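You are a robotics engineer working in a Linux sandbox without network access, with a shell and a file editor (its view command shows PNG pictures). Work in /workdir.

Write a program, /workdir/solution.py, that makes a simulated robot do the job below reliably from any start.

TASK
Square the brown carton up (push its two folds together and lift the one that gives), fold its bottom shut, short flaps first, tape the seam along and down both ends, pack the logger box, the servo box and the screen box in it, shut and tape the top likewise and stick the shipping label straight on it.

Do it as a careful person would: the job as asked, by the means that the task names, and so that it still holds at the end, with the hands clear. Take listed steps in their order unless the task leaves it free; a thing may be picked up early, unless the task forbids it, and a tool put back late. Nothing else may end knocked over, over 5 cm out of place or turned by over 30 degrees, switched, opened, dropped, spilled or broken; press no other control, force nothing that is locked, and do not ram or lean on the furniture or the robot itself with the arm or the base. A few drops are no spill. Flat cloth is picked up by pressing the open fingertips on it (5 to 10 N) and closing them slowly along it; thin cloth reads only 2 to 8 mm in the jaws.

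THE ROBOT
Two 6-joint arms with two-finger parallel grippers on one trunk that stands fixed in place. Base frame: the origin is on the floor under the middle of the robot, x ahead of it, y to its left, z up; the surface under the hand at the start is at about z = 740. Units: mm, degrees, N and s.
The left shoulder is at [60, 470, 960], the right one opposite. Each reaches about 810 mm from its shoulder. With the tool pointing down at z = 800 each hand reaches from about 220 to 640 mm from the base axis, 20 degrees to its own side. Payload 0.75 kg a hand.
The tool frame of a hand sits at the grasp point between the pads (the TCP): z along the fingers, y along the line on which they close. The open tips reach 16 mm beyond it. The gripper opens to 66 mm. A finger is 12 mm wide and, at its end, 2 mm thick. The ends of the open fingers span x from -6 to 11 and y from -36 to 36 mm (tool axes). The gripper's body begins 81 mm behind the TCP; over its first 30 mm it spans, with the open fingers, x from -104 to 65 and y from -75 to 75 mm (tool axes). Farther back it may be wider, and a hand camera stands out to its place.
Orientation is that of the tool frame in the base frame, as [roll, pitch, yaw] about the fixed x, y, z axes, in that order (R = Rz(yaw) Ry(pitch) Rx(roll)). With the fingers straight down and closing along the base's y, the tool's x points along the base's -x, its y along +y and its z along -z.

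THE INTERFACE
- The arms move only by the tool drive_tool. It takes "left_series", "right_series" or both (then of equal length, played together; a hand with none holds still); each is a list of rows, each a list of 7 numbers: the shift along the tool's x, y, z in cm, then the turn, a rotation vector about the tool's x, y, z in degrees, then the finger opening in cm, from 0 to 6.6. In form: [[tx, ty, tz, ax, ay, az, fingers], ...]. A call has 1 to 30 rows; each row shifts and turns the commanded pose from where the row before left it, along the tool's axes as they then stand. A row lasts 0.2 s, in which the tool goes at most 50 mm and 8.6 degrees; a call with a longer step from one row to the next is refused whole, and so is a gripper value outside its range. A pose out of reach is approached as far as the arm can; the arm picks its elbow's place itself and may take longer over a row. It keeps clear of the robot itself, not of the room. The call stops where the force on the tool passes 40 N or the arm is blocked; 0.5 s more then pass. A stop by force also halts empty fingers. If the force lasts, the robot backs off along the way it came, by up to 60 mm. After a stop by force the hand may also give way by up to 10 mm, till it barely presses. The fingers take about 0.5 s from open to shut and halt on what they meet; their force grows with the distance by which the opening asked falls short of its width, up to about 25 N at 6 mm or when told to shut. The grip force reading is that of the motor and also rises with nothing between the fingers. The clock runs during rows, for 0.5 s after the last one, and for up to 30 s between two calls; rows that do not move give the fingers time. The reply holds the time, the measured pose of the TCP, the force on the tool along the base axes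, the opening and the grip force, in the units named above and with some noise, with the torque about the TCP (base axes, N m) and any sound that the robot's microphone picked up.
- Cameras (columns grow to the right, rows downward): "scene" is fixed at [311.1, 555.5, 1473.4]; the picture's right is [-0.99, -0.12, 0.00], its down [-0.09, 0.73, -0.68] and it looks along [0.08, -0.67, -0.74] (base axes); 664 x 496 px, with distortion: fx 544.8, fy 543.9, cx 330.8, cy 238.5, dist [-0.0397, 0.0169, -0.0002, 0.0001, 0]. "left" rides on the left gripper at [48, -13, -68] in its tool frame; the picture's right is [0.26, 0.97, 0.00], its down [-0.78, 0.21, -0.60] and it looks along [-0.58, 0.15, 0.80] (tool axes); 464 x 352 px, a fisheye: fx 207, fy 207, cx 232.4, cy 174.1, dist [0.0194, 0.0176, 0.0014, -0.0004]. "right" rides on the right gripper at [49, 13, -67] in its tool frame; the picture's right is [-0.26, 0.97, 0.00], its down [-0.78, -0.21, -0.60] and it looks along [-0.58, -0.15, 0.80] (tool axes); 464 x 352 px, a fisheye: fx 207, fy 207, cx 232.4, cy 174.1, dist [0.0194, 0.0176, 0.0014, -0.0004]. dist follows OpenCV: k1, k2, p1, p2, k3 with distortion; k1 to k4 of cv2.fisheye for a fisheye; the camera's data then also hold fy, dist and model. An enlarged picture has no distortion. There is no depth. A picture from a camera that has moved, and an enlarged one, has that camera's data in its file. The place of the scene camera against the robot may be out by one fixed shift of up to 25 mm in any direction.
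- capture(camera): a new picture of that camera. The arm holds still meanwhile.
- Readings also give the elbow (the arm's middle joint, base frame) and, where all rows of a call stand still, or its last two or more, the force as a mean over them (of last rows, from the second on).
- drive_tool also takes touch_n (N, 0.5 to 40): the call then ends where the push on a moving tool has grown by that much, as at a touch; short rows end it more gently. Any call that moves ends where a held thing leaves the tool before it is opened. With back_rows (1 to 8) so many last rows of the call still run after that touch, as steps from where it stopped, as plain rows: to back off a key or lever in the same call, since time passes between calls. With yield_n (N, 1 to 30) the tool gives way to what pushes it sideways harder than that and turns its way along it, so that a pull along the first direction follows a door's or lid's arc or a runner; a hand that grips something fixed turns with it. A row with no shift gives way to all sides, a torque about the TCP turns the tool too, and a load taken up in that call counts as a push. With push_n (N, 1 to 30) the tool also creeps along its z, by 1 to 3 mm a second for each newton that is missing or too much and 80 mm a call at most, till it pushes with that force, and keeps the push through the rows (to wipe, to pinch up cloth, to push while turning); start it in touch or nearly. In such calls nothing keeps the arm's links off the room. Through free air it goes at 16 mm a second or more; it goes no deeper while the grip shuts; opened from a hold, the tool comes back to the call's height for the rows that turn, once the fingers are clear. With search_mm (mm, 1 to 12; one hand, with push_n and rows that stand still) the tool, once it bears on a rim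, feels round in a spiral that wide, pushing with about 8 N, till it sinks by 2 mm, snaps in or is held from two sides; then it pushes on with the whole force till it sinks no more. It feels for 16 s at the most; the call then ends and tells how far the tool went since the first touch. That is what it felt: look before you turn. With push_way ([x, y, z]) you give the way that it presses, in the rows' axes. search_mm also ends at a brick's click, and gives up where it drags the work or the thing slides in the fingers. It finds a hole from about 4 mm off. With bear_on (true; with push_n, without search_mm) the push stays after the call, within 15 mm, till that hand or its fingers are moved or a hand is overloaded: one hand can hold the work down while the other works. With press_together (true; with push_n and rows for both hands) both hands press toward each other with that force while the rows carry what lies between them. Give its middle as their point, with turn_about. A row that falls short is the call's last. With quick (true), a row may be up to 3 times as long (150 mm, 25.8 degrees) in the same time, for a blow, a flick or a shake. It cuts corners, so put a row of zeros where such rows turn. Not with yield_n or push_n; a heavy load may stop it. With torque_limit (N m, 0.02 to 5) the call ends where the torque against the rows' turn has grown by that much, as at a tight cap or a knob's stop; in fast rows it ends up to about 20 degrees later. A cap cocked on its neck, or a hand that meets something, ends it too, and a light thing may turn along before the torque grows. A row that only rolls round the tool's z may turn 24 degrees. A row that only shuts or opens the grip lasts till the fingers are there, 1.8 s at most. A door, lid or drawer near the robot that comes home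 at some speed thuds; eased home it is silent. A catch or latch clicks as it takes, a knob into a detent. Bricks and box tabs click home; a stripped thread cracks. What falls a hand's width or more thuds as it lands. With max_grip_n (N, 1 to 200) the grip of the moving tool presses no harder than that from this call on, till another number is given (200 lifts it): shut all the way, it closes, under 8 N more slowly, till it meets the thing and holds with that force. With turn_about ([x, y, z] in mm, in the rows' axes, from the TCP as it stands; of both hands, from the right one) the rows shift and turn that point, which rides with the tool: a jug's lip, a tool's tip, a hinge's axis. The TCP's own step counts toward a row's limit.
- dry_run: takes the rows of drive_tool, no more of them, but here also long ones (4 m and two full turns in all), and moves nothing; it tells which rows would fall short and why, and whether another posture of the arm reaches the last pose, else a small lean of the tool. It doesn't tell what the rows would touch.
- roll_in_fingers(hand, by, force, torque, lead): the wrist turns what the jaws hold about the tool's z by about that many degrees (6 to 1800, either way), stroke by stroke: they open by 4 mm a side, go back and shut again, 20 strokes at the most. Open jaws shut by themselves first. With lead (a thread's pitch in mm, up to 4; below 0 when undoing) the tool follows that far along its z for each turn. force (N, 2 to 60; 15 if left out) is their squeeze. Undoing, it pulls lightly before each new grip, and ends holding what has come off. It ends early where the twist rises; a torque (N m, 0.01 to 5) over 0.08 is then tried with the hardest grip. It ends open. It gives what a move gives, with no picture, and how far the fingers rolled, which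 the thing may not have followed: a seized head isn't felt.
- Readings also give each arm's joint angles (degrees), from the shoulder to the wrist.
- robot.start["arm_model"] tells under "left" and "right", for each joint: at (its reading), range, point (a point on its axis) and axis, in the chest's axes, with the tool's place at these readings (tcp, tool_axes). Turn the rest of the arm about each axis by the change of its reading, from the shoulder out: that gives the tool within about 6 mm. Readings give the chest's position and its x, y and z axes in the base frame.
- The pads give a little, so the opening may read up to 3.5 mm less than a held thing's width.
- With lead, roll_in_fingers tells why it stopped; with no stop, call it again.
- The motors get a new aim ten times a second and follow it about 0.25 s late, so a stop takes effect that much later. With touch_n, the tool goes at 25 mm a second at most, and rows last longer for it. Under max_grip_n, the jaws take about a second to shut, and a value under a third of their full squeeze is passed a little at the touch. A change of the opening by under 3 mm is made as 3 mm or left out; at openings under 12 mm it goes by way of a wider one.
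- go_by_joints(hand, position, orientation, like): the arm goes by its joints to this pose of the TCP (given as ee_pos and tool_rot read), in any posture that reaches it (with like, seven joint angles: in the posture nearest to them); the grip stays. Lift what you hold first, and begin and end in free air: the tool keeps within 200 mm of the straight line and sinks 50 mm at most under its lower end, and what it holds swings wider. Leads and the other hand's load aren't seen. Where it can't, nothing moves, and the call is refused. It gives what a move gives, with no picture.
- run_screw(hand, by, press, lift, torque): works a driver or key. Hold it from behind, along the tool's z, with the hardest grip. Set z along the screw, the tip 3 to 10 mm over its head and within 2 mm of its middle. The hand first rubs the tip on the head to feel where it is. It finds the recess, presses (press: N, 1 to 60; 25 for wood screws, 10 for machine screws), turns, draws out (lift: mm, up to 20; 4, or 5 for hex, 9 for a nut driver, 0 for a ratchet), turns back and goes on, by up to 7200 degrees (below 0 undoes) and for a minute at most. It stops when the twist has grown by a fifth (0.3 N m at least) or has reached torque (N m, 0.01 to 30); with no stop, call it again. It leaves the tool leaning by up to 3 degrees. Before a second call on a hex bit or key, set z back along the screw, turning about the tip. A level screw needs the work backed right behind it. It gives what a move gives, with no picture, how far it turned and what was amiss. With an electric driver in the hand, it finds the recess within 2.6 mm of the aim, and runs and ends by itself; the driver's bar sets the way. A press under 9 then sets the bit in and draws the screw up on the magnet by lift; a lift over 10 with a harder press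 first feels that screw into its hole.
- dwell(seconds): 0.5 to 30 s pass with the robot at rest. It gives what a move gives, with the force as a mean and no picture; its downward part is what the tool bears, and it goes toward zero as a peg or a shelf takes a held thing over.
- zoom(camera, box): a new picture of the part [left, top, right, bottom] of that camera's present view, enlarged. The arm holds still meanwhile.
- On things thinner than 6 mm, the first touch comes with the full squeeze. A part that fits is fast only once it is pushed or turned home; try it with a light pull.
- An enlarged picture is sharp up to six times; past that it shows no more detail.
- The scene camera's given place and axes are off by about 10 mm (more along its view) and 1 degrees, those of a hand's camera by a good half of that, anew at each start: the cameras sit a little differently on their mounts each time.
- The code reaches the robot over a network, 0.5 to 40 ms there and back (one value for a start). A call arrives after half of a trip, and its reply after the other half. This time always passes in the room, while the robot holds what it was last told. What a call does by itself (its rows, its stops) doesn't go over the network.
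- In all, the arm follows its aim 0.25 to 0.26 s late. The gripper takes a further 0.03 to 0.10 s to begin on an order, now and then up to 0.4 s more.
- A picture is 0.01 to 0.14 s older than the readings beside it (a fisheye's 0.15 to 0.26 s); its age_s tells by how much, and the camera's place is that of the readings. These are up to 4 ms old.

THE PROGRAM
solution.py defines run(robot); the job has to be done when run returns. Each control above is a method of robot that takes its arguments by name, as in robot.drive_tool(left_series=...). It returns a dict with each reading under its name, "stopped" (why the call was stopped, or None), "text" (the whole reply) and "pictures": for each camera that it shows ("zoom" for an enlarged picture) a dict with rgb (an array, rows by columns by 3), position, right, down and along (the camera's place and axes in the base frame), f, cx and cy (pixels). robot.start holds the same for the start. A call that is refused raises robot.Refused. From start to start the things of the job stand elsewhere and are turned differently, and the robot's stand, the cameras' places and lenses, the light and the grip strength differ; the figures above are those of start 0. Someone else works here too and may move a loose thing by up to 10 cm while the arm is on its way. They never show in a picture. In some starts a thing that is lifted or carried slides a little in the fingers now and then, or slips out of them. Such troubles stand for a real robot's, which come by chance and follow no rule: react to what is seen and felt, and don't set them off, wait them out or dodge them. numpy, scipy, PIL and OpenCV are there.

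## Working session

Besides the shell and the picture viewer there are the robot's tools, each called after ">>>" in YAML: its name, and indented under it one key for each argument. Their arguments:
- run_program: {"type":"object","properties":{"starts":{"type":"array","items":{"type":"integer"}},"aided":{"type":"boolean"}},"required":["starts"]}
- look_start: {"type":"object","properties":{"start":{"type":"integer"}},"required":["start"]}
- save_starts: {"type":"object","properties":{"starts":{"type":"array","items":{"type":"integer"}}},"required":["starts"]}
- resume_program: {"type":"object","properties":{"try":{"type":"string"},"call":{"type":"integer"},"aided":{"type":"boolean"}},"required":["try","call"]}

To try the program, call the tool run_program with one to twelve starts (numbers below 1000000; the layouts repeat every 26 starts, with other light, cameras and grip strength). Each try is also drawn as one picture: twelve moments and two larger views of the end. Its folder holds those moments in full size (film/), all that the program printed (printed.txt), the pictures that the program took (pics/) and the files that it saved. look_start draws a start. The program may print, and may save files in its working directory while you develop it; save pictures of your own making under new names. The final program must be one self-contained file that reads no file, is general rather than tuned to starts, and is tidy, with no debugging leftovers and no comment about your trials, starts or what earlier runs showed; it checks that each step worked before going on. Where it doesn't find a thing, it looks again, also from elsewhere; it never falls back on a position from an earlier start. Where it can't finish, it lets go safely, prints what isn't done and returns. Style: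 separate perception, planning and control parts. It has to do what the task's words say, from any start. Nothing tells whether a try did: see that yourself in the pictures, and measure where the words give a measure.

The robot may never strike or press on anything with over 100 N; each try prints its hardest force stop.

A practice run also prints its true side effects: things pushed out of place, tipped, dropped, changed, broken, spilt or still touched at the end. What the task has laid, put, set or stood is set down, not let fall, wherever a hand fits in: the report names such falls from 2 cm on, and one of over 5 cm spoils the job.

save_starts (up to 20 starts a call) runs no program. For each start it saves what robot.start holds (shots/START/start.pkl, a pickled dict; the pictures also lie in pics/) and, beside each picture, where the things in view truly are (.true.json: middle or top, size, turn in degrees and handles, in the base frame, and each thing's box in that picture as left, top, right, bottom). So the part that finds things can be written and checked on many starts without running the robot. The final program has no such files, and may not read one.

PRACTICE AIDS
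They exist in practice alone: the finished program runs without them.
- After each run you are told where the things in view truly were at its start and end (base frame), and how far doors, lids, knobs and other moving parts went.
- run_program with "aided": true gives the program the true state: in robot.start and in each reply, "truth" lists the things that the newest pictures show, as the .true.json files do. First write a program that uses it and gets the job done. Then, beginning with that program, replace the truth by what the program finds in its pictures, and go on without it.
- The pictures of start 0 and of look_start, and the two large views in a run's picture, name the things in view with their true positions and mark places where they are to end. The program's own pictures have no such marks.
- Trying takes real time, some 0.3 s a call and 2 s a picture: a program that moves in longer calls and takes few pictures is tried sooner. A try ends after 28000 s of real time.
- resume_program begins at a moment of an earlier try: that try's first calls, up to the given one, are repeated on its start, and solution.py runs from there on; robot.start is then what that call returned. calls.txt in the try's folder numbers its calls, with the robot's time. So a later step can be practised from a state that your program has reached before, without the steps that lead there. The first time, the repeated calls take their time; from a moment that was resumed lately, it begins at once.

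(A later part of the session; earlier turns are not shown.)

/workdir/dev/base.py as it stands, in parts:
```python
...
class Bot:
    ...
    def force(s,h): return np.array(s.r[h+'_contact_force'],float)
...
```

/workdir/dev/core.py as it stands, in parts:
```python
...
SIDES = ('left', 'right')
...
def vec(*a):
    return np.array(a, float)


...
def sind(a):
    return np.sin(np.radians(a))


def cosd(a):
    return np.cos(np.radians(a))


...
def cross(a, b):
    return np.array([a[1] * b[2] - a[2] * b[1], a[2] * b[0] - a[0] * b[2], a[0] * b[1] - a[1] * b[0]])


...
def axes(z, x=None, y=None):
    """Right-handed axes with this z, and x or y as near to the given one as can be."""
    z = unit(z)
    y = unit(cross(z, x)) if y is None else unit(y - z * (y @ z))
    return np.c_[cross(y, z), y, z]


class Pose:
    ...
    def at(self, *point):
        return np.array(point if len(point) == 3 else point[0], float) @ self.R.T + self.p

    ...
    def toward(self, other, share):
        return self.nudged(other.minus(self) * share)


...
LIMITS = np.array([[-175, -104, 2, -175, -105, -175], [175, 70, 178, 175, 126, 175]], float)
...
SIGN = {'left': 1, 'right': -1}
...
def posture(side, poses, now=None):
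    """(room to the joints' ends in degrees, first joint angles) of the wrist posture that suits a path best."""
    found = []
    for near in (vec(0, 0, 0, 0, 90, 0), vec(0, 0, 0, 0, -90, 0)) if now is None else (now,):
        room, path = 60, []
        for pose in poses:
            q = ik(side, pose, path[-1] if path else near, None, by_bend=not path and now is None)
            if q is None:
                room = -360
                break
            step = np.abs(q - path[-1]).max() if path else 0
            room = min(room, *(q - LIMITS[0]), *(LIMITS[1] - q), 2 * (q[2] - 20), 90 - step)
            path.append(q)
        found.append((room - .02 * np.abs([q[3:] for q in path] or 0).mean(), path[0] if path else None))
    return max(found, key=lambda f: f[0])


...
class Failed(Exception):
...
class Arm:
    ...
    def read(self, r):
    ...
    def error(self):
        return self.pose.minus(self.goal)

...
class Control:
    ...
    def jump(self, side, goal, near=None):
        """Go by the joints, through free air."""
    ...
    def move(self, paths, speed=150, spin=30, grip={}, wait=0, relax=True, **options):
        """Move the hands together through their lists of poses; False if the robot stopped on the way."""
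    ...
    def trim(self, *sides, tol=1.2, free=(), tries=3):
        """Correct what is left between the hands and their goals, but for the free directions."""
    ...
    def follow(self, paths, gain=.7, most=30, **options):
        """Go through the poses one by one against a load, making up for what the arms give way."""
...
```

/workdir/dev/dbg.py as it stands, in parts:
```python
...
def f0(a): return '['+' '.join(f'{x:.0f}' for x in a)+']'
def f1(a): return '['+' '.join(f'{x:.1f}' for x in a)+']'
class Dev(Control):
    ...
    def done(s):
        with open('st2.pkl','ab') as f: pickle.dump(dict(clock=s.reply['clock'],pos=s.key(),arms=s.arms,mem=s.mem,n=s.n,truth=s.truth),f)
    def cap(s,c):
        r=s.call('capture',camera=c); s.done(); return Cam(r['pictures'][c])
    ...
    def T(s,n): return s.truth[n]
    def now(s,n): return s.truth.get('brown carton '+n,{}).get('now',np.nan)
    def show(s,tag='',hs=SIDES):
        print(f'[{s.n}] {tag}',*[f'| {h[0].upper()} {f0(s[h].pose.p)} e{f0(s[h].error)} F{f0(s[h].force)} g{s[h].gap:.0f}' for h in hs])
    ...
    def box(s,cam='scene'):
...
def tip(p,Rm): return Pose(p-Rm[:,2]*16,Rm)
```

```bash
cd /workdir && python3 - <<'E'
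s=open('dev/core.py').read()
s=s.replace("""        if q is None:
            raise Failed(f'the {self.side} hand cannot reach {goal.p.round()}')
        q = q - self.offset
""","""        if q is None or np.any(np.abs(q - near) > 100) or np.any((q - self.offset - LIMITS[0]) * (LIMITS[1] - q + self.offset) < 0):
            raise Failed(f'the {self.side} hand cannot reach {goal.p.round()}')
        q = q - self.offset
""")
open('dev/core.py','w').write(s)
E
cat > solution.py <<'E'
import sys; sys.path.insert(0,'/workdir/dev')
from dbg import *
def run(robot):
    c=Dev(robot,0); L,R=c['left'],c['right']
    B=c.box(); u,v,w=B.R.T; T=Pose(B.at(0,-45.5,0),axes(Z,x=w)); c.mem['T']=T
    def hand(h,way,a,b,z,g,be,off=0):
        b,be,off=b*way,be*way,off*way
        n=SIGN[h]*Y; up=Z*cosd(be)+X*sind(be)
        return T@tip(vec(b,SIGN[h]*a,z)+off*cross(Y,up),axes(-up*cosd(g)-n*sind(g),x=-n))
    def pin(h,a,b,z,g,be,gap): return hand(h,-1,a,b,z,g,be,gap/2+2)
    path=[(135,56,56,32,-38,66),(116,56,55,30,-38,66),(106,57,54,28,-38,66),(95,58,49,26,-38,66),(85,60,44,24,-38,66),(77,61,35,22,-38,66),(70,62,27,20,-38,66),(66,62,18,20,-38,66),(63,62,8,20,-38,66),(60,63,-3,20,-38,66),
      (58,73,-3,20,-40,66),(57,73,-3,20,-41,52),(56,73,-3,20,-42,40),(55,73,-3,20,-43,29),(54,73,-3,20,-44,19),(52,73,-3,20,-46,9)]
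    c.move({h:c[h].goal+Z*70-SIGN[h]*u*20 for h in SIDES},grip=dict(left=66,right=66))
    for h in SIDES:
        m,q=posture(h,[pin(h,*p) for p in path]); c.jump(h,pin(h,160,56,70,32,-38,66),q)
    c.move({h:pin(h,*path[0]) for h in SIDES}); c.trim(*SIDES); c.cap('scene')
    nw=lambda:f"{c.now('left bottom flap')}/{c.now('right bottom flap')} long {c.now('front bottom flap')}/{c.now('back bottom flap')} sw {c.now('back top flap')} {c.now('left wall')} {f0(c.T('brown carton back wall')['centre'])}"
    for k,p in enumerate(path[1:]):
        ok=c.follow({h:[pin(h,*p)] for h in SIDES},speed=60,grip={h:p[5] for h in SIDES})
        if k>5: print(p[1:3],nw(),f0(L.force),f0(R.force),f0(L.fix[:3]),f0(R.fix[:3]),f1([L.gap,R.gap,L.squeeze]))
        if not ok or max(L.force[2],R.force[2])>28: return
    c.box()
    R.fix[:]=0; g=R.goal
    c.move(dict(right=g),grip=dict(right=24),wait=2); c.move(dict(right=g-g.R[:,2]*100),speed=80); print(nw())
    def press(h,way,psi,gap,lean,lift=0,r=57):
        return hand(h,way,65,76.75-r*sind(psi)+(2+lift)*cosd(psi),r*cosd(psi)+(2+lift)*sind(psi),12,lean*(1-psi/90),-gap/2)
    first=lambda p,l=0:press('right',-1,p,28,10,l)
    c.move(dict(right=[first(40,6)+Z*70,first(40,6)]),grip=dict(right=28)); c.trim('right'); c.move(dict(right=first(42)),speed=30); print(nw())
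    L.fix[:]=0; g=L.goal
    c.move(dict(left=g),grip=dict(left=24),wait=2); print(nw()); c.move(dict(left=g-g.R[:,2]*100),speed=80); print(nw())
    for p in range(50,91,10):
        c.follow(dict(right=[first(p)]),speed=60); print(p,nw(),f0(R.force),f0(R.fix[:3]))
    c.move(dict(right=press('right',-1,90,0,0)),grip=dict(right=0),speed=20,relax=False)
    second=lambda p,l=0:press('left',1,p,38,25,l)
    c.move(dict(left=[second(0,10)+Z*50,second(0,10)]),grip=dict(left=38)); c.trim('left')
    for p in range(0,91,10):
        c.follow(dict(left=[second(p)]),speed=60); print(p,nw(),f0(L.force),f0(L.fix[:3]))
    c.box()
    L.fix[2]-=3; c.move(dict(left=None),relax=False)
    R.fix[:]=0; c.move(dict(right=R.goal+vec(0,-100,100))); c.box(); c.show()
E
```

```text
(no output)
```

>>> resume_program:
  try: "036_start0"
  call: 86
  aided: true

```text
start 0: the program ran to its end; ended at 125 s after 21 calls; force stops 0; side effects: parcel is still touched; parcel left bottom is still touched; parcel front bottom is still touched; parcel right bottom is still touched; picture: runs/044_start0/film.png
truly, at the start (base frame, mm): brown carton middle [324.0, -44.0, 742.0], turned -94.0 degrees; logger box middle [542.0, 143.0, 760.0], turned -27.0 degrees; brown carton inside top [284.0, -41.0, 818.0], turned -94.0 degrees; servo box middle [605.0, -196.0, 757.0], turned 141.0 degrees; screen box middle [520.0, -31.0, 755.0], turned 75.0 degrees; shipping label middle [539.0, -321.0, 815.0], turned -87.0 degrees; brown carton back top flap middle [396.0, -200.0, 751.0], turned to 0.0 degrees (shut 90.0, open 0.0); brown carton back wall middle [312.0, -194.0, 751.0], turned to 178.0 degrees (shut 90.0, open 0.0); brown carton back bottom flap middle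 [229.0, -187.0, 751.0], turned to 0.0 degrees (shut 90.0, open 0.0); brown carton front top flap middle [407.0, -51.0, 742.0], turned to 0.0 degrees (shut 90.0, open 0.0); label feeder middle [565.0, -320.0, 777.0], turned -87.0 degrees; brown carton left top flap middle [406.0, -15.0, 748.0], turned to 0.0 degrees (shut 90.0, open 0.0); brown carton left wall middle [327.0, -9.0, 748.0], turned to 2.0 degrees (shut 90.0, open 0.0); brown carton front bottom flap middle [240.0, -38.0, 742.0], turned to 0.0 degrees (shut 90.0, open 0.0); brown carton left bottom flap middle [247.0, -3.0, 748.0], turned to 0.0 degrees (shut 90.0, open 0.0); red tape gun middle [458.0, -501.0, 769.0], turned 3.0 degrees
truly, at the end (base frame, mm): brown carton middle [249.0, -3.0, 861.0], turned -89.0 degrees; logger box middle [542.0, 143.0, 760.0], turned -27.0 degrees; brown carton inside top [326.0, -1.0, 901.0], turned -89.0 degrees; servo box middle [605.0, -196.0, 757.0], turned 141.0 degrees; screen box middle [520.0, -31.0, 755.0], turned 75.0 degrees; shipping label middle [539.0, -321.0, 815.0], turned -87.0 degrees; brown carton front bottom flap middle [262.0, -2.0, 943.0], turned to 18.5 degrees (shut 90.0, open 0.0); brown carton left bottom flap middle [323.0, 69.0, 904.0], turned to 89.1 degrees (shut 90.0, open 0.0); brown carton right bottom flap middle [329.0, -78.0, 905.0], turned to 86.9 degrees (shut 90.0, open 0.0); brown carton left wall middle [324.0, 107.0, 861.0], turned to 87.5 degrees (shut 90.0, open 0.0); brown carton back bottom flap middle [403.0, -6.0, 945.0], turned to 0.0 degrees (shut 90.0, open 0.0); brown carton front top flap middle [248.0, -3.0, 778.0], turned to -1.6 degrees (shut 90.0, open 0.0); brown carton left top flap middle [324.0,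 107.0, 782.0], turned to 0.0 degrees (shut 90.0, open 0.0); brown carton back wall middle [403.0, -6.0, 861.0], turned to 92.5 degrees (shut 90.0, open 0.0); brown carton back top flap middle [401.0, -6.0, 778.0], turned to 3.2 degrees (shut 90.0, open 0.0); label feeder middle [565.0, -320.0, 777.0], turned -87.0 degrees
truly, parts that move: brown carton back top flap turns from 90 (shut) to 0 (open) degrees: 0 at the start, 0 to 3.2 on the way, 3.2 at the end; brown carton back wall turns from 90 (shut) to 0 (open) degrees: 178 at the start, 89.6 to 178 on the way, 92.5 at the end; brown carton back bottom flap turns from 90 (shut) to 0 (open) degrees: 0 at the start, 0 to 0 on the way, 0 at the end; brown carton front top flap turns from 90 (shut) to 0 (open) degrees: 0 at the start, -1.6 to 5.7 on the way, -1.6 at the end; brown carton left top flap turns from 90 (shut) to 0 (open) degrees: 0 at the start, 0 to 0 on the way, 0 at the end; brown carton left wall turns from 90 (shut) to 0 (open) degrees: 2 at the start, 2 to 90.4 on the way, 87.5 at the end; brown carton front bottom flap turns from 90 (shut) to 0 (open) degrees: 0 at the start, 0 to 18.5 on the way, 18.5 at the end; brown carton left bottom flap turns from 90 (shut) to 0 (open) degrees: 0 at the start, 0 to 92.8 on the way, 89.1 at the end
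resumed; match 0.0 call 90
     box [326 -2 861] u[0.01, -1.0, 0.0] v[0.0, -0.0, -1.0] th90 bot(f,r,b,l) - -0 0 0 top 1 -0 1 0 res 0.6
(62, 18) 67.0/68.6 long 0.1/0.0 sw 0.6 90.4 [398 0 865] [3 1 7] [-7 -13 2] [-4 -2 -2] [-6 4 1] [65.2 65.4 0.0]
(62, 8) 78.3/79.3 long 0.1/0.0 sw 0.6 90.1 [395 0 866] [2 -0 7] [2 0 8] [-2 -1 -2] [-4 2 -0] [65.1 65.2 0.1]
(63, -3) 91.5/91.5 long 0.1/0.0 sw 0.6 90.2 [396 0 865] [4 1 7] [3 0 7] [-2 -1 -2] [-4 1 -1] [65.2 65.2 0.1]
(73, -3) 92.8/94.0 long 1.1/0.0 sw 0.6 90.3 [388 0 872] [-0 1 4] [-1 -2 7] [-2 -1 -2] [-2 0 -1] [65.2 65.5 0.1]
(73, -3) 90.7/91.0 long 3.1/0.0 sw 0.7 88.0 [396 -6 861] [-8 9 2] [-9 -10 4] [-2 0 -2] [-1 -1 -2] [52.0 51.8 0.0]
(73, -3) 91.0/87.3 long 7.9/0.0 sw 2.3 87.9 [403 -6 861] [-8 8 2] [-9 -10 6] [-2 0 -2] [1 -3 -5] [39.8 39.4 0.1]
[111] STOP stopped in row 1 (right hand): the held thing left the tool; the commanded pose is now the measured one
(73, -3) 89.1/86.9 long 18.5/0.0 sw 3.2 87.5 [403 -6 861] [-1 1 0] [-2 -1 2] [-2 0 -2] [1 -3 -5] [27.6 27.9 0.1]
```

```bash
cd /workdir && python3 - <<'E'
s=open('solution.py').read()
s=s.replace("""        if k>5: print""","""        if not ok and 'left the tool' in c.reply['stopped']: ok=c.follow({h:[pin(h,*p)] for h in SIDES},speed=60,grip={h:p[5] for h in SIDES})
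        if k>5: print""")
s=s.replace("(58,73,-3,20,-40,66),(57,73,-3,20,-41,52),(56,73,-3,20,-42,40),(55,73,-3,20,-43,29),(54,73,-3,20,-44,19),(52,73,-3,20,-46,9)","(58,67,-4,20,-40,60),(57,71,-4,20,-41,50),(56,73,-4,20,-42,40),(55,73,-4,20,-43,29),(54,73,-4,20,-44,19),(52,73,-4,20,-46,9)")
open('solution.py','w').write(s)
E
```

```text
(no output)
```

>>> resume_program:
  try: "036_start0"
  call: 86
  aided: true

```text
start 0: the program crashed; ended at 144 s after 36 calls; force stops 0; side effects: parcel is still touched; parcel right bottom is still touched; parcel front bottom is still touched; picture: runs/045_start0/film.png
truly, at the start (base frame, mm): brown carton middle [324.0, -44.0, 742.0], turned -94.0 degrees; logger box middle [542.0, 143.0, 760.0], turned -27.0 degrees; brown carton inside top [284.0, -41.0, 818.0], turned -94.0 degrees; servo box middle [605.0, -196.0, 757.0], turned 141.0 degrees; screen box middle [520.0, -31.0, 755.0], turned 75.0 degrees; shipping label middle [539.0, -321.0, 815.0], turned -87.0 degrees; brown carton back top flap middle [396.0, -200.0, 751.0], turned to 0.0 degrees (shut 90.0, open 0.0); brown carton back wall middle [312.0, -194.0, 751.0], turned to 178.0 degrees (shut 90.0, open 0.0); brown carton back bottom flap middle [229.0, -187.0, 751.0], turned to 0.0 degrees (shut 90.0, open 0.0); brown carton front top flap middle [407.0, -51.0, 742.0], turned to 0.0 degrees (shut 90.0, open 0.0); label feeder middle [565.0, -320.0, 777.0], turned -87.0 degrees; brown carton left top flap middle [406.0, -15.0, 748.0], turned to 0.0 degrees (shut 90.0, open 0.0); brown carton left wall middle [327.0, -9.0, 748.0], turned to 2.0 degrees (shut 90.0, open 0.0); brown carton front bottom flap middle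 [240.0, -38.0, 742.0], turned to 0.0 degrees (shut 90.0, open 0.0); brown carton left bottom flap middle [247.0, -3.0, 748.0], turned to 0.0 degrees (shut 90.0, open 0.0); red tape gun middle [458.0, -501.0, 769.0], turned 3.0 degrees
truly, at the end (base frame, mm): brown carton middle [315.0, 1.0, 861.0], turned -88.0 degrees; logger box middle [542.0, 143.0, 760.0], turned -27.0 degrees; brown carton inside top [390.0, 4.0, 904.0], turned -88.0 degrees; servo box middle [605.0, -196.0, 757.0], turned 141.0 degrees; screen box middle [520.0, -31.0, 755.0], turned 75.0 degrees; shipping label middle [539.0, -321.0, 815.0], turned -87.0 degrees; brown carton front bottom flap middle [314.0, 1.0, 945.0], turned to 4.6 degrees (shut 90.0, open 0.0); brown carton right bottom flap middle [390.0, -67.0, 907.0], turned to 88.4 degrees (shut 90.0, open 0.0); brown carton left bottom flap middle [388.0, 87.0, 928.0], turned to 56.4 degrees (shut 90.0, open 0.0); brown carton right wall middle [395.0, -105.0, 865.0], turned to 92.4 degrees (shut 90.0, open 0.0); brown carton left wall middle [388.0, 119.0, 865.0], turned to 92.4 degrees (shut 90.0, open 0.0); brown carton front top flap middle [317.0, 1.0, 778.0], turned to -1.4 degrees (shut 90.0, open 0.0); brown carton back bottom flap middle [465.0, 12.0, 952.0], turned to -0.2 degrees (shut 90.0, open 0.0); brown carton back wall middle [468.0, 13.0, 868.0], turned to 87.6 degrees (shut 90.0, open 0.0); brown carton left top flap middle [391.0, 119.0, 785.0], turned to 0.0 degrees (shut 90.0, open 0.0); brown carton back top flap middle [470.0, 13.0, 784.0], turned to 1.5 degrees (shut 90.0, open 0.0)
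truly, parts that move: brown carton back top flap turns from 90 (shut) to 0 (open) degrees: 0 at the start, 0 to 6.3 on the way, 1.5 at the end; brown carton back wall turns from 90 (shut) to 0 (open) degrees: 178 at the start, 87.6 to 178 on the way, 87.6 at the end; brown carton back bottom flap turns from 90 (shut) to 0 (open) degrees: 0 at the start, -12.3 to 0 on the way, -0.2 at the end; brown carton front top flap turns from 90 (shut) to 0 (open) degrees: 0 at the start, -4 to 6.3 on the way, -1.4 at the end; brown carton left top flap turns from 90 (shut) to 0 (open) degrees: 0 at the start, 0 to 0 on the way, 0 at the end; brown carton left wall turns from 90 (shut) to 0 (open) degrees: 2 at the start, 2 to 92.4 on the way, 92.4 at the end; brown carton front bottom flap turns from 90 (shut) to 0 (open) degrees: 0 at the start, 0 to 39.1 on the way, 4.6 at the end; brown carton left bottom flap turns from 90 (shut) to 0 (open) degrees: 0 at the start, 0 to 97.4 on the way, 56.4 at the end
long 0.1/0.0 sw 0.6 90.5 [398 0 864] [-2 4 3] [3 -2 7] [-4 -1 -0] [-5 2 -1] [65.2 65.5 0.1]
(62, 8) 76.9/78.9 long 0.1/0.0 sw 0.6 90.8 [397 1 864] [3 0 7] [3 -1 8] [-4 -0 -1] [-4 1 -2] [65.2 65.2 0.0]
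(63, -3) 90.9/93.2 long 0.1/0.0 sw 0.6 90.0 [396 -1 864] [4 -1 8] [2 -2 8] [-4 -0 -2] [-4 1 -2] [65.2 65.2 0.1]
(67, -4) 92.6/93.2 long 1.9/0.0 sw 0.6 87.4 [394 -7 863] [-6 8 2] [-8 -10 3] [-4 -0 -2] [-3 0 -3] [60.0 60.1 0.1]
(71, -4) 91.0/91.6 long 6.2/0.0 sw 0.6 87.6 [395 -7 861] [-5 8 3] [-8 -10 4] [-3 -0 -2] [-1 -1 -4] [49.8 50.5 0.0]
(73, -4) 91.3/89.1 long 10.7/0.0 sw 2.8 87.4 [399 -7 861] [-7 9 3] [-9 -9 6] [-3 0 -3] [2 -3 -6] [39.8 38.9 0.1]
(73, -4) 89.3/87.2 long 17.8/0.0 sw 5.9 87.4 [403 -8 861] [-7 9 8] [-10 -10 11] [-3 0 -5] [3 -4 -9] [28.3 28.9 0.0]
(73, -4) 94.1/91.9 long 29.2/0.0 sw 5.5 87.4 [403 -7 861] [-8 9 4] [-10 -9 9] [-2 0 -3] [5 -5 -9] [18.1 19.3 0.1]
(73, -4) 94.3/92.0 long 39.1/0.0 sw 6.1 87.4 [404 -7 861] [-8 10 4] [-12 -10 9] [-3 -1 -2] [6 -4 -9] [7.9 9.0 0.1]
     box [327 -5 861] u[0.02, -1.0, 0.0] v[-0.0, -0.0, -1.0] th87 bot(f,r,b,l) 39 92 0 94 top -4 -0 6 0 res 1.2
94.1/82.4 long 37.8/-12.3 sw 5.1 87.4 [412 -2 864]
94.0/82.6 long 38.5/-0.2 sw 3.0 87.4 [407 -3 863]
97.4/80.4 long 30.6/-0.2 sw 3.3 87.4 [412 -1 861]
87.7/74.1 long 18.1/-0.2 sw 2.1 87.6 [430 -2 860]
50 87.7/74.1 long 18.1/-0.2 sw 6.3 87.6 [433 -3 860] [-8 -10 -0] [3 -1 -0]
60 87.8/74.0 long 18.1/-0.2 sw 2.0 87.5 [445 8 861] [-8 -11 -1] [2 -0 -0]
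70 87.8/74.0 long 18.1/-0.2 sw 3.2 87.5 [449 9 861] [-9 -10 -0] [3 -2 -1]
80 87.8/73.9 long 18.0/-0.2 sw 2.8 87.5 [454 11 861] [-1 2 8] [3 -2 -1]
90 79.3/88.5 long 17.5/-0.2 sw 2.8 90.4 [459 11 862] [-4 -2 5] [5 -3 -1]
Traceback (most recent call last):
  File "solution.py", line 36, in run
    c.move(dict(left=[second(0,10)+Z*50,second(0,10)]),grip=dict(left=38)); c.trim('left')
    ~~~~~~^^^^^^^^^^^^^^^^^^^^^^^^^^^^^^^^^^^^^^^^^^^^^^^^^^^^^^^^^^^^^^^^
  File "/workdir/dev/core.py", line 288, in move
    plan[s].append((goal, *arm.command(goal, *plan[s][-1][1:3])))
                           ~~~~~~~~~~~^^^^^^^^^^^^^^^^^^^^^^^^^
  File "/workdir/dev/core.py", line 225, in command
    raise Failed(f'the {self.side} hand cannot reach {goal.p.round()}')
core.Failed: the left hand cannot reach [ 403.   67. 1036.]
```

```bash
cd /workdir
cat > solution.py <<'E'
import sys; sys.path.insert(0,'/workdir/dev')
from dbg import *
def run(robot):
    c=Dev(robot,0); L,R=c['left'],c['right']
    B=c.box(); u,v,w=B.R.T; T=Pose(B.at(0,-45.5,0),axes(Z,x=w)); c.mem['T']=T
    nw=lambda:f"{c.now('left bottom flap')}/{c.now('right bottom flap')} long {c.now('front bottom flap')}/{c.now('back bottom flap')} sw {c.now('back top flap')} {c.now('left wall')} {f0(c.T('brown carton back wall')['centre'])}"
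    def iron(h,way,psi,al,lift=0,out=0,side=0,e=12):
        n=SIGN[h]*Y; up=Z*cosd(al)+way*X*sind(al); Rm=axes(-n*cosd(e)-up*sind(e),x=X)
        p=n*(104+out)+way*X*(76.75-75*sind(psi)+1.75*cosd(psi)+side)+Z*(75*cosd(psi)+1.75*sind(psi)+lift)
        return T@Pose(p-Rm@vec(0,-27*np.sign(Rm[2,1]),-48),Rm)
    def leave(h):
        c[h].fix[:]=0; g=c[h].goal; n=-SIGN[h]*u
        c.move({h:g},grip={h:22},wait=2); c.move({h:[g+n*30+Z*6,g+n*120+Z*25]},speed=80); print('left off',h,nw())
    leave('right')
    first=lambda p,l=0,o=0:iron('right',-1,p,0,l,o)
    c.move(dict(right=[first(39,30,90),first(39,12)]),grip=dict(right=0)); c.trim('right'); c.move(dict(right=first(41)),speed=30); print(nw(),f0(R.force))
    leave('left')
    for p in range(50,91,10):
        c.follow(dict(right=[first(p)]),speed=60); print(p,nw(),f0(R.force),f0(R.fix[:3]))
    c.move(dict(right=iron('right',-1,90,0,side=36)),speed=40,relax=False); print(nw())
    second=lambda p,l=0,o=0:iron('left',1,p,np.interp(p,[20,70],[15,0]),l,o,np.interp(p,[0,20],[-8,0]))
    c.move(dict(left=[second(0,30,90),second(0,10)]),grip=dict(left=0)); c.trim('left')
    for p in (0,5,10,16,23,30,40,50,60,70,80,90):
        c.follow(dict(left=[second(p)]),speed=60); print(p,nw(),f0(L.force),f0(L.fix[:3]))
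    c.box()
    L.fix[2]-=3; c.move(dict(left=None),relax=False)
    R.fix[:]=0; c.move(dict(right=R.goal+vec(0,-100,100))); c.box(); c.show()
E
grep -n "capture" runs/045_start0/calls.txt | tail -3
```

```text
87:87 100.5 s capture
93:93 112.1 s capture
109:109 125.8 s capture
```

>>> resume_program:
  try: "045_start0"
  call: 109
  aided: true

```text
start 0: the program ran to its end; ended at 165 s after 33 calls; force stops 0; side effects: parcel front bottom is still touched; picture: runs/046_start0/film.png
truly, at the start (base frame, mm): brown carton middle [324.0, -44.0, 742.0], turned -94.0 degrees; logger box middle [542.0, 143.0, 760.0], turned -27.0 degrees; brown carton inside top [284.0, -41.0, 818.0], turned -94.0 degrees; servo box middle [605.0, -196.0, 757.0], turned 141.0 degrees; screen box middle [520.0, -31.0, 755.0], turned 75.0 degrees; shipping label middle [539.0, -321.0, 815.0], turned -87.0 degrees; brown carton back top flap middle [396.0, -200.0, 751.0], turned to 0.0 degrees (shut 90.0, open 0.0); brown carton back wall middle [312.0, -194.0, 751.0], turned to 178.0 degrees (shut 90.0, open 0.0); brown carton back bottom flap middle [229.0, -187.0, 751.0], turned to 0.0 degrees (shut 90.0, open 0.0); brown carton front top flap middle [407.0, -51.0, 742.0], turned to 0.0 degrees (shut 90.0, open 0.0); label feeder middle [565.0, -320.0, 777.0], turned -87.0 degrees; brown carton left top flap middle [406.0, -15.0, 748.0], turned to 0.0 degrees (shut 90.0, open 0.0); brown carton left wall middle [327.0, -9.0, 748.0], turned to 2.0 degrees (shut 90.0, open 0.0); brown carton front bottom flap middle [240.0, -38.0, 742.0], turned to 0.0 degrees (shut 90.0, open 0.0); brown carton left bottom flap middle [247.0, -3.0, 748.0], turned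 to 0.0 degrees (shut 90.0, open 0.0); red tape gun middle [458.0, -501.0, 769.0], turned 3.0 degrees
truly, at the end (base frame, mm): brown carton middle [390.0, -48.0, 924.0], turned -30.0 degrees; logger box middle [542.0, 143.0, 760.0], turned -27.0 degrees; brown carton inside top [424.0, 11.0, 871.0], turned -30.0 degrees; servo box middle [605.0, -196.0, 757.0], turned 141.0 degrees; screen box middle [521.0, -30.0, 755.0], turned 75.0 degrees; shipping label middle [539.0, -321.0, 815.0], turned -87.0 degrees; brown carton left bottom flap middle [365.0, 49.0, 874.0], turned to 87.9 degrees (shut 90.0, open 0.0); brown carton front bottom flap middle [430.0, 21.0, 948.0], turned to 17.3 degrees (shut 90.0, open 0.0); brown carton left wall middle [312.0, 35.0, 855.0], turned to 87.4 degrees (shut 90.0, open 0.0); brown carton front top flap middle [351.0, -113.0, 888.0], turned to 1.3 degrees (shut 90.0, open 0.0); brown carton left top flap middle [272.0, -25.0, 821.0], turned to -6.5 degrees (shut 90.0, open 0.0); brown carton back bottom flap middle [466.0, 70.0, 820.0], turned to -0.4 degrees (shut 90.0, open 0.0); brown carton right bottom flap middle [498.0, -17.0, 875.0], turned to 72.8 degrees (shut 90.0, open 0.0); brown carton back wall middle [428.0, 5.0, 785.0], turned to 92.6 degrees (shut 90.0, open 0.0); brown carton back top flap middle [388.0, -62.0, 754.0], turned to 6.4 degrees (shut 90.0, open 0.0); brown carton right top flap middle [467.0, -140.0, 821.0], turned to 2.2 degrees (shut 90.0, open 0.0)
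truly, parts that move: brown carton back top flap turns from 90 (shut) to 0 (open) degrees: 0 at the start, -0.1 to 6.8 on the way, 6.4 at the end; brown carton back wall turns from 90 (shut) to 0 (open) degrees: 178 at the start, 89.2 to 178 on the way, 92.6 at the end; brown carton back bottom flap turns from 90 (shut) to 0 (open) degrees: 0 at the start, -0.4 to 0 on the way, -0.4 at the end; brown carton front top flap turns from 90 (shut) to 0 (open) degrees: 0 at the start, -3.9 to 9.3 on the way, 1.3 at the end; brown carton left top flap turns from 90 (shut) to 0 (open) degrees: 0 at the start, -6.5 to 0.1 on the way, -6.5 at the end; brown carton left wall turns from 90 (shut) to 0 (open) degrees: 2 at the start, 2 to 90.8 on the way, 87.4 at the end; brown carton front bottom flap turns from 90 (shut) to 0 (open) degrees: 0 at the start, 0 to 39.1 on the way, 17.3 at the end; brown carton left bottom flap turns from 90 (shut) to 0 (open) degrees: 0 at the start, 0 to 94.3 on the way, 87.9 at the end
resumed; match 0.04 call 114
     box [327 -5 861] u[0.02, -1.0, 0.0] v[-0.0, -0.0, -1.0] th87 bot(f,r,b,l) 39 92 0 94 top -4 -0 6 0 res 1.2
[117] STOP stopped in row 7 (left hand): the held thing left the tool; the commanded pose is now the measured one
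left off right 88.1/85.6 long 37.2/0.0 sw 0.3 89.9 [402 -33 864]
88.3/83.1 long 38.6/0.0 sw 0.1 87.7 [404 -27 862] [1 -13 5]
left off left 87.9/73.6 long 17.9/-0.0 sw -0.1 87.4 [394 80 861]
50 87.9/73.5 long 17.9/-0.0 sw -0.1 87.4 [394 80 861] [-8 -6 3] [-6 1 -9]
60 87.9/73.5 long 17.9/-0.0 sw -0.1 87.4 [394 80 861] [-9 -5 3] [-2 -1 -8]
70 87.9/73.5 long 17.9/-0.0 sw -0.1 87.4 [394 80 861] [-7 -6 4] [-2 -2 -8]
80 87.9/73.5 long 17.8/-0.0 sw -0.1 87.4 [394 80 861] [-7 -4 5] [-2 -2 -7]
90 87.9/73.5 long 17.8/-0.0 sw -0.1 87.4 [394 80 861] [-8 -4 4] [-2 -3 -7]
87.9/73.5 long 17.8/-0.0 sw -0.1 87.4 [394 80 861]
[131] STOP stopped in row 6 (left hand): the held thing left the tool; the commanded pose is now the measured one
0 87.8/70.2 long 15.4/-0.4 sw 1.2 87.3 [479 36 834] [-8 12 -1] [-2 -4 -0]
5 87.9/70.4 long 15.6/-0.4 sw 1.2 87.3 [480 35 834] [14 -0 -8] [-7 -8 0]
10 87.9/70.6 long 15.9/-0.4 sw 1.2 87.3 [478 37 835] [14 -0 -8] [-13 -12 -1]
16 88.0/70.8 long 16.1/-0.4 sw 1.2 87.3 [475 36 834] [16 1 -9] [-19 -14 -1]
23 88.0/71.0 long 16.3/-0.4 sw 1.2 87.3 [471 37 834] [16 1 -8] [-24 -17 -2]
30 88.0/71.2 long 16.5/-0.4 sw 1.2 87.3 [466 35 831] [17 0 -8] [-28 -19 -2]
40 88.0/71.5 long 16.7/-0.4 sw 1.2 87.3 [454 33 825] [16 0 -10] [-30 -19 -2]
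50 88.0/71.7 long 16.6/-0.4 sw 1.2 87.3 [438 30 815] [13 2 -5] [-28 -17 -2]
60 88.0/71.8 long 16.6/-0.4 sw 1.2 87.4 [436 29 811] [7 7 5] [-30 -16 -7]
70 87.9/72.0 long 16.7/-0.4 sw 6.6 87.4 [415 17 798] [6 4 8] [-21 -9 -11]
80 87.9/72.2 long 17.0/-0.4 sw 6.8 87.3 [416 17 797] [0 6 18] [-16 -4 -22]
90 88.0/72.3 long 17.0/-0.4 sw 6.4 87.4 [425 8 787] [-4 15 31] [-24 -5 -30]
     box [405 -19 856] u[0.87, -0.49, -0.0] v[-0.44, -0.78, -0.44] th87 bot(f,r,b,l) 17 72 -0 88 top 1 2 6 -4 res 1.0
     box [409 -21 854] u[0.86, -0.5, -0.0] v[-0.46, -0.78, -0.42] th87 bot(f,r,b,l) 17 73 -0 88 top 1 - 6 -6 res 1.1
[147]  | L [344 48 944] e[16 2 19 -6 -4 4] F[2 12 35] g2 | R [293 -157 1027] e[3 -0 2 0 -0 -0] F[-3 -1 -1] g0
```

```bash
cd /workdir && python3 - <<'E'
s=open('solution.py').read()
s=s.replace("""        c.move({h:g},grip={h:22},wait=2); c.move({h:[g+n*30+Z*6,g+n*120+Z*25]},speed=80); print('left off',h,nw())
""","""        out=g.R[:,1]*np.sign(g.R[2,1]); z=g.R[:,2]; g=g+out*7-z*4
        c.move({h:g},grip={h:32},speed=25,wait=1); print('open',nw(),c[h].gap); c.move({h:g-z*28},speed=60); print('up',nw())
        c.move({h:[g-z*36+n*50,g-z*36+n*120+Z*15]},speed=80); print('left off',h,nw())
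""")
s=s.replace("c.move(dict(right=first(41)),speed=30);","R.push=(-7*Z,vec(0,0,-48)); c.move(dict(right=first(41)),speed=30,relax=False);")
s=s.replace("f0(R.force),f0(R.fix[:3]))","f0(R.force),f0(R.fix[:3]))\n    if c.now('front bottom flap')<70: return")
open('solution.py','w').write(s)
E
```

```text
(no output)
```

>>> resume_program:
  try: "045_start0"
  call: 109
  aided: true

```text
start 0: the program ran to its end; ended at 168 s after 34 calls; force stops 0; side effects: parcel is still touched; parcel front top is still touched; parcel back is still touched; parcel back bottom is still touched; picture: runs/047_start0/film.png
truly, at the start (base frame, mm): brown carton middle [324.0, -44.0, 742.0], turned -94.0 degrees; logger box middle [542.0, 143.0, 760.0], turned -27.0 degrees; brown carton inside top [284.0, -41.0, 818.0], turned -94.0 degrees; servo box middle [605.0, -196.0, 757.0], turned 141.0 degrees; screen box middle [520.0, -31.0, 755.0], turned 75.0 degrees; shipping label middle [539.0, -321.0, 815.0], turned -87.0 degrees; brown carton back top flap middle [396.0, -200.0, 751.0], turned to 0.0 degrees (shut 90.0, open 0.0); brown carton back wall middle [312.0, -194.0, 751.0], turned to 178.0 degrees (shut 90.0, open 0.0); brown carton back bottom flap middle [229.0, -187.0, 751.0], turned to 0.0 degrees (shut 90.0, open 0.0); brown carton front top flap middle [407.0, -51.0, 742.0], turned to 0.0 degrees (shut 90.0, open 0.0); label feeder middle [565.0, -320.0, 777.0], turned -87.0 degrees; brown carton left top flap middle [406.0, -15.0, 748.0], turned to 0.0 degrees (shut 90.0, open 0.0); brown carton left wall middle [327.0, -9.0, 748.0], turned to 2.0 degrees (shut 90.0, open 0.0); brown carton front bottom flap middle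 [240.0, -38.0, 742.0], turned to 0.0 degrees (shut 90.0, open 0.0); brown carton left bottom flap middle [247.0, -3.0, 748.0], turned to 0.0 degrees (shut 90.0, open 0.0); red tape gun middle [458.0, -501.0, 769.0], turned 3.0 degrees
truly, at the end (base frame, mm): brown carton middle [200.0, -21.0, 857.0], turned -75.0 degrees; logger box middle [542.0, 143.0, 760.0], turned -27.0 degrees; brown carton inside top [273.0, -2.0, 900.0], turned -75.0 degrees; servo box middle [605.0, -196.0, 757.0], turned 141.0 degrees; screen box middle [520.0, -31.0, 755.0], turned 75.0 degrees; shipping label middle [539.0, -321.0, 815.0], turned -87.0 degrees; brown carton back bottom flap middle [345.0, 11.0, 948.0], turned to 2.0 degrees (shut 90.0, open 0.0); brown carton back wall middle [350.0, 12.0, 864.0], turned to 92.5 degrees (shut 90.0, open 0.0); brown carton left bottom flap middle [253.0, 66.0, 903.0], turned to 88.7 degrees (shut 90.0, open 0.0); brown carton left wall middle [246.0, 104.0, 860.0], turned to 87.5 degrees (shut 90.0, open 0.0); brown carton right bottom flap middle [294.0, -76.0, 906.0], turned to 85.0 degrees (shut 90.0, open 0.0); brown carton front bottom flap middle [226.0, -14.0, 929.0], turned to 50.0 degrees (shut 90.0, open 0.0); brown carton back top flap middle [353.0, 13.0, 780.0], turned to 0.9 degrees (shut 90.0, open 0.0); brown carton right wall middle [304.0, -112.0, 861.0], turned to 87.5 degrees (shut 90.0, open 0.0); brown carton front top flap middle [215.0, -17.0, 776.0], turned to 18.4 degrees (shut 90.0, open 0.0); brown carton right top flap middle [307.0, -111.0, 781.0], turned to 0.5 degrees (shut 90.0, open 0.0)
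truly, parts that move: brown carton back top flap turns from 90 (shut) to 0 (open) degrees: 0 at the start, 0 to 8.5 on the way, 0.9 at the end; brown carton back wall turns from 90 (shut) to 0 (open) degrees: 178 at the start, 92.4 to 178 on the way, 92.5 at the end; brown carton back bottom flap turns from 90 (shut) to 0 (open) degrees: 0 at the start, -1.3 to 3 on the way, 2 at the end; brown carton front top flap turns from 90 (shut) to 0 (open) degrees: 0 at the start, -3.5 to 18.5 on the way, 18.4 at the end; brown carton left top flap turns from 90 (shut) to 0 (open) degrees: 0 at the start, 0 to 0 on the way, -0 at the end; brown carton left wall turns from 90 (shut) to 0 (open) degrees: 2 at the start, 2 to 87.6 on the way, 87.5 at the end; brown carton front bottom flap turns from 90 (shut) to 0 (open) degrees: 0 at the start, 0 to 90 on the way, 50 at the end; brown carton left bottom flap turns from 90 (shut) to 0 (open) degrees: 0 at the start, 0 to 94.3 on the way, 88.7 at the end
resumed; match 0.0 call 115
     box [327 -5 861] u[0.02, -1.0, 0.0] v[-0.0, -0.0, -1.0] th87 bot(f,r,b,l) 39 92 0 94 top -4 -0 - 0 res 1.2
open 94.1/90.1 long 37.9/0.0 sw 6.1 87.6 [406 -6 861] 31.5
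up 94.2/82.7 long 38.9/0.0 sw 6.1 87.4 [409 0 866]
left off right 94.0/82.8 long 38.9/0.0 sw 6.1 87.4 [409 0 866]
[121] STOP stopped in row 3 (left hand): the held thing left the tool; the commanded pose is now the measured one
93.7/82.9 long 39.3/0.0 sw 1.3 87.4 [408 1 863] [-2 0 1]
open 88.4/81.9 long 35.4/0.0 sw 1.3 87.4 [409 0 861] 32.2
up 88.4/81.9 long 35.3/0.0 sw 1.3 87.4 [409 0 861]
left off left 88.4/81.8 long 35.1/0.0 sw 1.3 87.4 [409 0 861]
50 88.4/81.9 long 35.9/-0.1 sw 6.3 87.4 [415 1 861] [-9 -9 7] [1 -1 -4]
60 88.6/83.5 long 43.9/-1.3 sw 8.5 87.3 [418 2 861] [-6 -7 12] [-1 -2 -11]
70 89.1/87.1 long 66.4/-1.3 sw 1.2 87.4 [408 1 862] [-6 -3 10] [-1 -3 -10]
80 89.4/88.6 long 80.2/-1.3 sw 1.2 87.4 [408 0 863] [-6 -3 9] [-2 -2 -9]
90 89.7/89.7 long 90.0/-1.3 sw 1.2 87.5 [408 0 862] [-5 -2 10] [-3 -2 -9]
89.7/89.7 long 90.0/-1.3 sw 0.9 87.5 [381 -2 877]
0 89.7/89.7 long 90.0/-1.3 sw 0.9 87.4 [380 -2 877] [2 -2 5] [-1 -1 -5]
5 89.7/89.7 long 90.0/-1.3 sw 0.9 87.4 [380 -2 878] [11 -7 -5] [-1 -0 -5]
10 89.7/89.7 long 90.0/-1.3 sw 0.9 87.4 [380 -2 878] [11 -6 -5] [-2 -1 -5]
16 89.7/89.7 long 90.0/0.4 sw 0.9 87.4 [379 -2 878] [11 -6 -4] [-3 -2 -5]
23 89.7/89.7 long 90.0/1.4 sw 0.9 87.4 [374 2 878] [12 -6 -4] [-3 -2 -6]
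30 89.7/89.7 long 90.0/1.5 sw 0.9 87.4 [369 7 878] [11 -7 -4] [-3 -1 -7]
40 89.7/89.7 long 90.0/1.5 sw 0.9 87.4 [362 13 878] [9 -6 -5] [-3 -0 -7]
50 89.7/89.7 long 90.0/1.5 sw 0.9 87.4 [355 17 878] [7 -4 -2] [-3 -0 -8]
60 89.7/89.7 long 90.0/2.1 sw 0.9 87.4 [352 19 879] [5 -1 5] [-6 -2 -7]
70 89.7/89.7 long 90.0/3.0 sw 0.9 87.4 [351 20 879] [7 1 8] [-14 -6 -9]
80 89.7/89.7 long 90.0/2.9 sw 0.9 87.4 [351 20 877] [12 1 11] [-28 -11 -13]
90 89.7/89.4 long 87.7/2.9 sw 0.9 87.5 [352 19 868] [19 3 14] [-30 -18 -19]
     box [278 -0 863] u[0.3, -0.95, -0.0] v[0.07, 0.02, -1.0] th87 bot(f,r,b,l) 88 89 3 90 top 17 0 1 - res 1.1
     box [275 -4 861] u[0.26, -0.97, 0.0] v[0.04, 0.01, -1.0] th88 bot(f,r,b,l) 50 85 2 89 top 18 0 - -0 res 1.1
[149]  | L [358 52 925] e[30 5 0 -2 -1 8] F[13 9 14] g0 | R [289 -156 1024] e[-1 1 -1 -0 -0 0] F[-2 0 -2] g0
```

```bash
cd /workdir
cat > solution.py <<'E'
import sys; sys.path.insert(0,'/workdir/dev')
from dbg import *
def run(robot):
    c=Dev(robot,0); L,R=c['left'],c['right']
    B=c.box(); u,v,w=B.R.T; T=Pose(B.at(0,-45.5,0),axes(Z,x=w)); c.mem['T']=T
    nw=lambda:f"{c.now('left bottom flap')}/{c.now('right bottom flap')} long {c.now('front bottom flap')}/{c.now('back bottom flap')} sw {c.now('back top flap')} {c.now('left wall')} {f0(c.T('brown carton back wall')['centre'])}"
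    def iron(way,psi,e,s,a,lift=0):
        Rm=axes(X*cosd(e)-Z*sind(e),x=Y)
        p=Y*a+way*X*(76.75-75*sind(psi)+1.75*cosd(psi))+Z*(75*cosd(psi)+1.75*sind(psi)+lift)
        return T@Pose(p-Rm@vec(0,-(2+.4*s)*np.sign(Rm[2,1]),16-s),Rm)
    def leave(h):
        c[h].fix[:]=0; g=c[h].goal; n=-SIGN[h]*u
        out=g.R[:,1]*np.sign(g.R[2,1]); z=g.R[:,2]; g=g+out*7-z*4
        go({h:g},grip={h:32},speed=25,wait=1); go({h:g-z*28},speed=60)
        go({h:[g-z*36+n*50,g-z*36+n*120+Z*15]},speed=80); print('left off',h,nw())
    def go(p,**k):
        while not c.move(p,**k) and 'left the tool' in c.reply['stopped']: p={h:(q[-1] if isinstance(q,list) else q) for h,q in p.items()}
    leave('right')
    first=lambda p,l=0:iron(-1,p,21,20,-30,l)
    P=[first(39,40)-Y*130,first(39,30),first(39,10)]
    print(posture('right',[R.goal.toward(P[0],k/8) for k in range(9)]+P,R.q))
    go(dict(right=P),grip=dict(right=0)); c.trim('right'); R.push=(-7*Z,vec(0,0,0)); go(dict(right=first(41)),speed=30,relax=False); print(nw(),f0(R.force))
    leave('left')
    for p in range(50,91,10):
        c.follow(dict(right=[first(p)]),speed=60); print(p,nw(),f0(R.force),f0(R.fix[:3]))
    if c.now('front bottom flap')<70: return
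    R.push=(0*Z,Z); R.fix[:]=0; go(dict(right=[first(70),first(50),first(40,15)]),speed=60); 
    B=c.box(); T=Pose(B.at(0,-45.5,0),axes(Z,x=B.R[:,2]))
    second=lambda p,l=0:iron(1,p,np.interp(p,[25,90],[38,26]),np.interp(p,[0,90],[25,22]),-10,l)
    go(dict(right=[first(40,50),second(0,25),second(0,6)])); c.trim('right')
    for p in (0,6,12,18,24,30,40,50,60,70,80,90):
        R.push=(-Z*np.interp(p,[15,45,60,75],[14,7,6,11]),vec(0,0,-5)); z=R.fix[2]
        c.follow(dict(right=[second(p,np.interp(p,[15,40],[-2,0]))]),speed=60)
        if p<30: R.fix[2]=z
        print(p,nw(),f0(R.force),f0(R.fix[:3]),f1(R.error[:3]))
    B=c.box(); c.mem['T']=T=Pose(B.at(0,-45.5,0),axes(Z,x=B.R[:,2])); c.done(); c.show()
E
```

```text
(no output)
```

>>> resume_program:
  try: "045_start0"
  call: 109
  aided: true

```text
start 0: the program crashed; ended at 132 s after 4 calls; force stops 0; side effects: parcel is still touched; parcel left bottom is still touched; parcel front bottom is still touched; picture: runs/048_start0/film.png
truly, at the start (base frame, mm): brown carton middle [324.0, -44.0, 742.0], turned -94.0 degrees; logger box middle [542.0, 143.0, 760.0], turned -27.0 degrees; brown carton inside top [284.0, -41.0, 818.0], turned -94.0 degrees; servo box middle [605.0, -196.0, 757.0], turned 141.0 degrees; screen box middle [520.0, -31.0, 755.0], turned 75.0 degrees; shipping label middle [539.0, -321.0, 815.0], turned -87.0 degrees; brown carton back top flap middle [396.0, -200.0, 751.0], turned to 0.0 degrees (shut 90.0, open 0.0); brown carton back wall middle [312.0, -194.0, 751.0], turned to 178.0 degrees (shut 90.0, open 0.0); brown carton back bottom flap middle [229.0, -187.0, 751.0], turned to 0.0 degrees (shut 90.0, open 0.0); brown carton front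 top flap middle [407.0, -51.0, 742.0], turned to 0.0 degrees (shut 90.0, open 0.0); label feeder middle [565.0, -320.0, 777.0], turned -87.0 degrees; brown carton left top flap middle [406.0, -15.0, 748.0], turned to 0.0 degrees (shut 90.0, open 0.0); brown carton left wall middle [327.0, -9.0, 748.0], turned to 2.0 degrees (shut 90.0, open 0.0); brown carton front bottom flap middle [240.0, -38.0, 742.0], turned to 0.0 degrees (shut 90.0, open 0.0); brown carton left bottom flap middle [247.0, -3.0, 748.0], turned to 0.0 degrees (shut 90.0, open 0.0); red tape gun middle [458.0, -501.0, 769.0], turned 3.0 degrees
truly, at the end (base frame, mm): brown carton middle [254.0, -7.0, 865.0], turned -85.0 degrees; logger box middle [542.0, 143.0, 760.0], turned -27.0 degrees; brown carton inside top [330.0, 0.0, 904.0], turned -85.0 degrees; servo box middle [605.0, -196.0, 757.0], turned 141.0 degrees; screen box middle [520.0, -31.0, 755.0], turned 75.0 degrees; shipping label middle [539.0, -321.0, 815.0], turned -87.0 degrees; brown carton front bottom flap middle [278.0, -3.0, 940.0], turned to 38.5 degrees (shut 90.0, open 0.0); brown carton left bottom flap middle [323.0, 70.0, 902.0], turned to 93.8 degrees (shut 90.0, open 0.0); brown carton left wall middle [322.0, 107.0, 861.0], turned to 87.4 degrees (shut 90.0, open 0.0); brown carton right wall middle [340.0, -116.0, 868.0], turned to 87.4 degrees (shut 90.0, open 0.0); brown carton right bottom flap middle [338.0, -77.0, 913.0], turned to 82.7 degrees (shut 90.0, open 0.0); brown carton front top flap middle [254.0, -10.0, 781.0], turned to -0.2 degrees (shut 90.0, open 0.0); brown carton back bottom flap middle [408.0, 1.0, 948.0], turned to 0.0 degrees (shut 90.0, open 0.0); brown carton left top flap middle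 [322.0, 105.0, 781.0], turned to 0.0 degrees (shut 90.0, open 0.0); brown carton back wall middle [408.0, -1.0, 865.0], turned to 92.6 degrees (shut 90.0, open 0.0); brown carton right top flap middle [340.0, -118.0, 788.0], turned to -0.0 degrees (shut 90.0, open 0.0)
truly, parts that move: brown carton back top flap turns from 90 (shut) to 0 (open) degrees: 0 at the start, 0 to 0 on the way, 0 at the end; brown carton back wall turns from 90 (shut) to 0 (open) degrees: 178 at the start, 92.4 to 178 on the way, 92.6 at the end; brown carton back bottom flap turns from 90 (shut) to 0 (open) degrees: 0 at the start, 0 to 0 on the way, 0 at the end; brown carton front top flap turns from 90 (shut) to 0 (open) degrees: 0 at the start, -3.5 to 0 on the way, -0.2 at the end; brown carton left top flap turns from 90 (shut) to 0 (open) degrees: 0 at the start, 0 to 0 on the way, 0 at the end; brown carton left wall turns from 90 (shut) to 0 (open) degrees: 2 at the start, 2 to 87.6 on the way, 87.4 at the end; brown carton front bottom flap turns from 90 (shut) to 0 (open) degrees: 0 at the start, 0 to 39.1 on the way, 38.5 at the end; brown carton left bottom flap turns from 90 (shut) to 0 (open) degrees: 0 at the start, 0 to 94.3 on the way, 93.8 at the end
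resumed; match 0.0 call 116
     box [327 -5 861] u[0.02, -1.0, 0.0] v[-0.0, -0.0, -1.0] th87 bot(f,r,b,l) 39 92 0 94 top -4 -0 - 0 res 1.2
left off right 93.8/82.7 long 38.5/0.0 sw 6.1 87.4 [408 -1 865]
(np.float64(-253.79571075161962), array([ 30.2,  17.6,  98.7,  39.3,  95. , 120.2]))
Traceback (most recent call last):
  File "solution.py", line 22, in run
    go(dict(right=P),grip=dict(right=0)); c.trim('right'); R.push=(-7*Z,vec(0,0,0)); go(dict(right=first(41)),speed=30,relax=False); print(nw(),f0(R.force))
    ~~^^^^^^^^^^^^^^^^^^^^^^^^^^^^^^^^^^
  File "solution.py", line 17, in go
    while not c.move(p,**k) and 'left the tool' in c.reply['stopped']: p={h:(q[-1] if isinstance(q,list) else q) for h,q in p.items()}
              ~~~~~~^^^^^^^
  File "/workdir/dev/core.py", line 288, in move
    plan[s].append((goal, *arm.command(goal, *plan[s][-1][1:3])))
                           ~~~~~~~~~~~^^^^^^^^^^^^^^^^^^^^^^^^^
  File "/workdir/dev/core.py", line 225, in command
    raise Failed(f'the {self.side} hand cannot reach {goal.p.round()}')
core.Failed: the right hand cannot reach [ 299. -172. 1001.]
```

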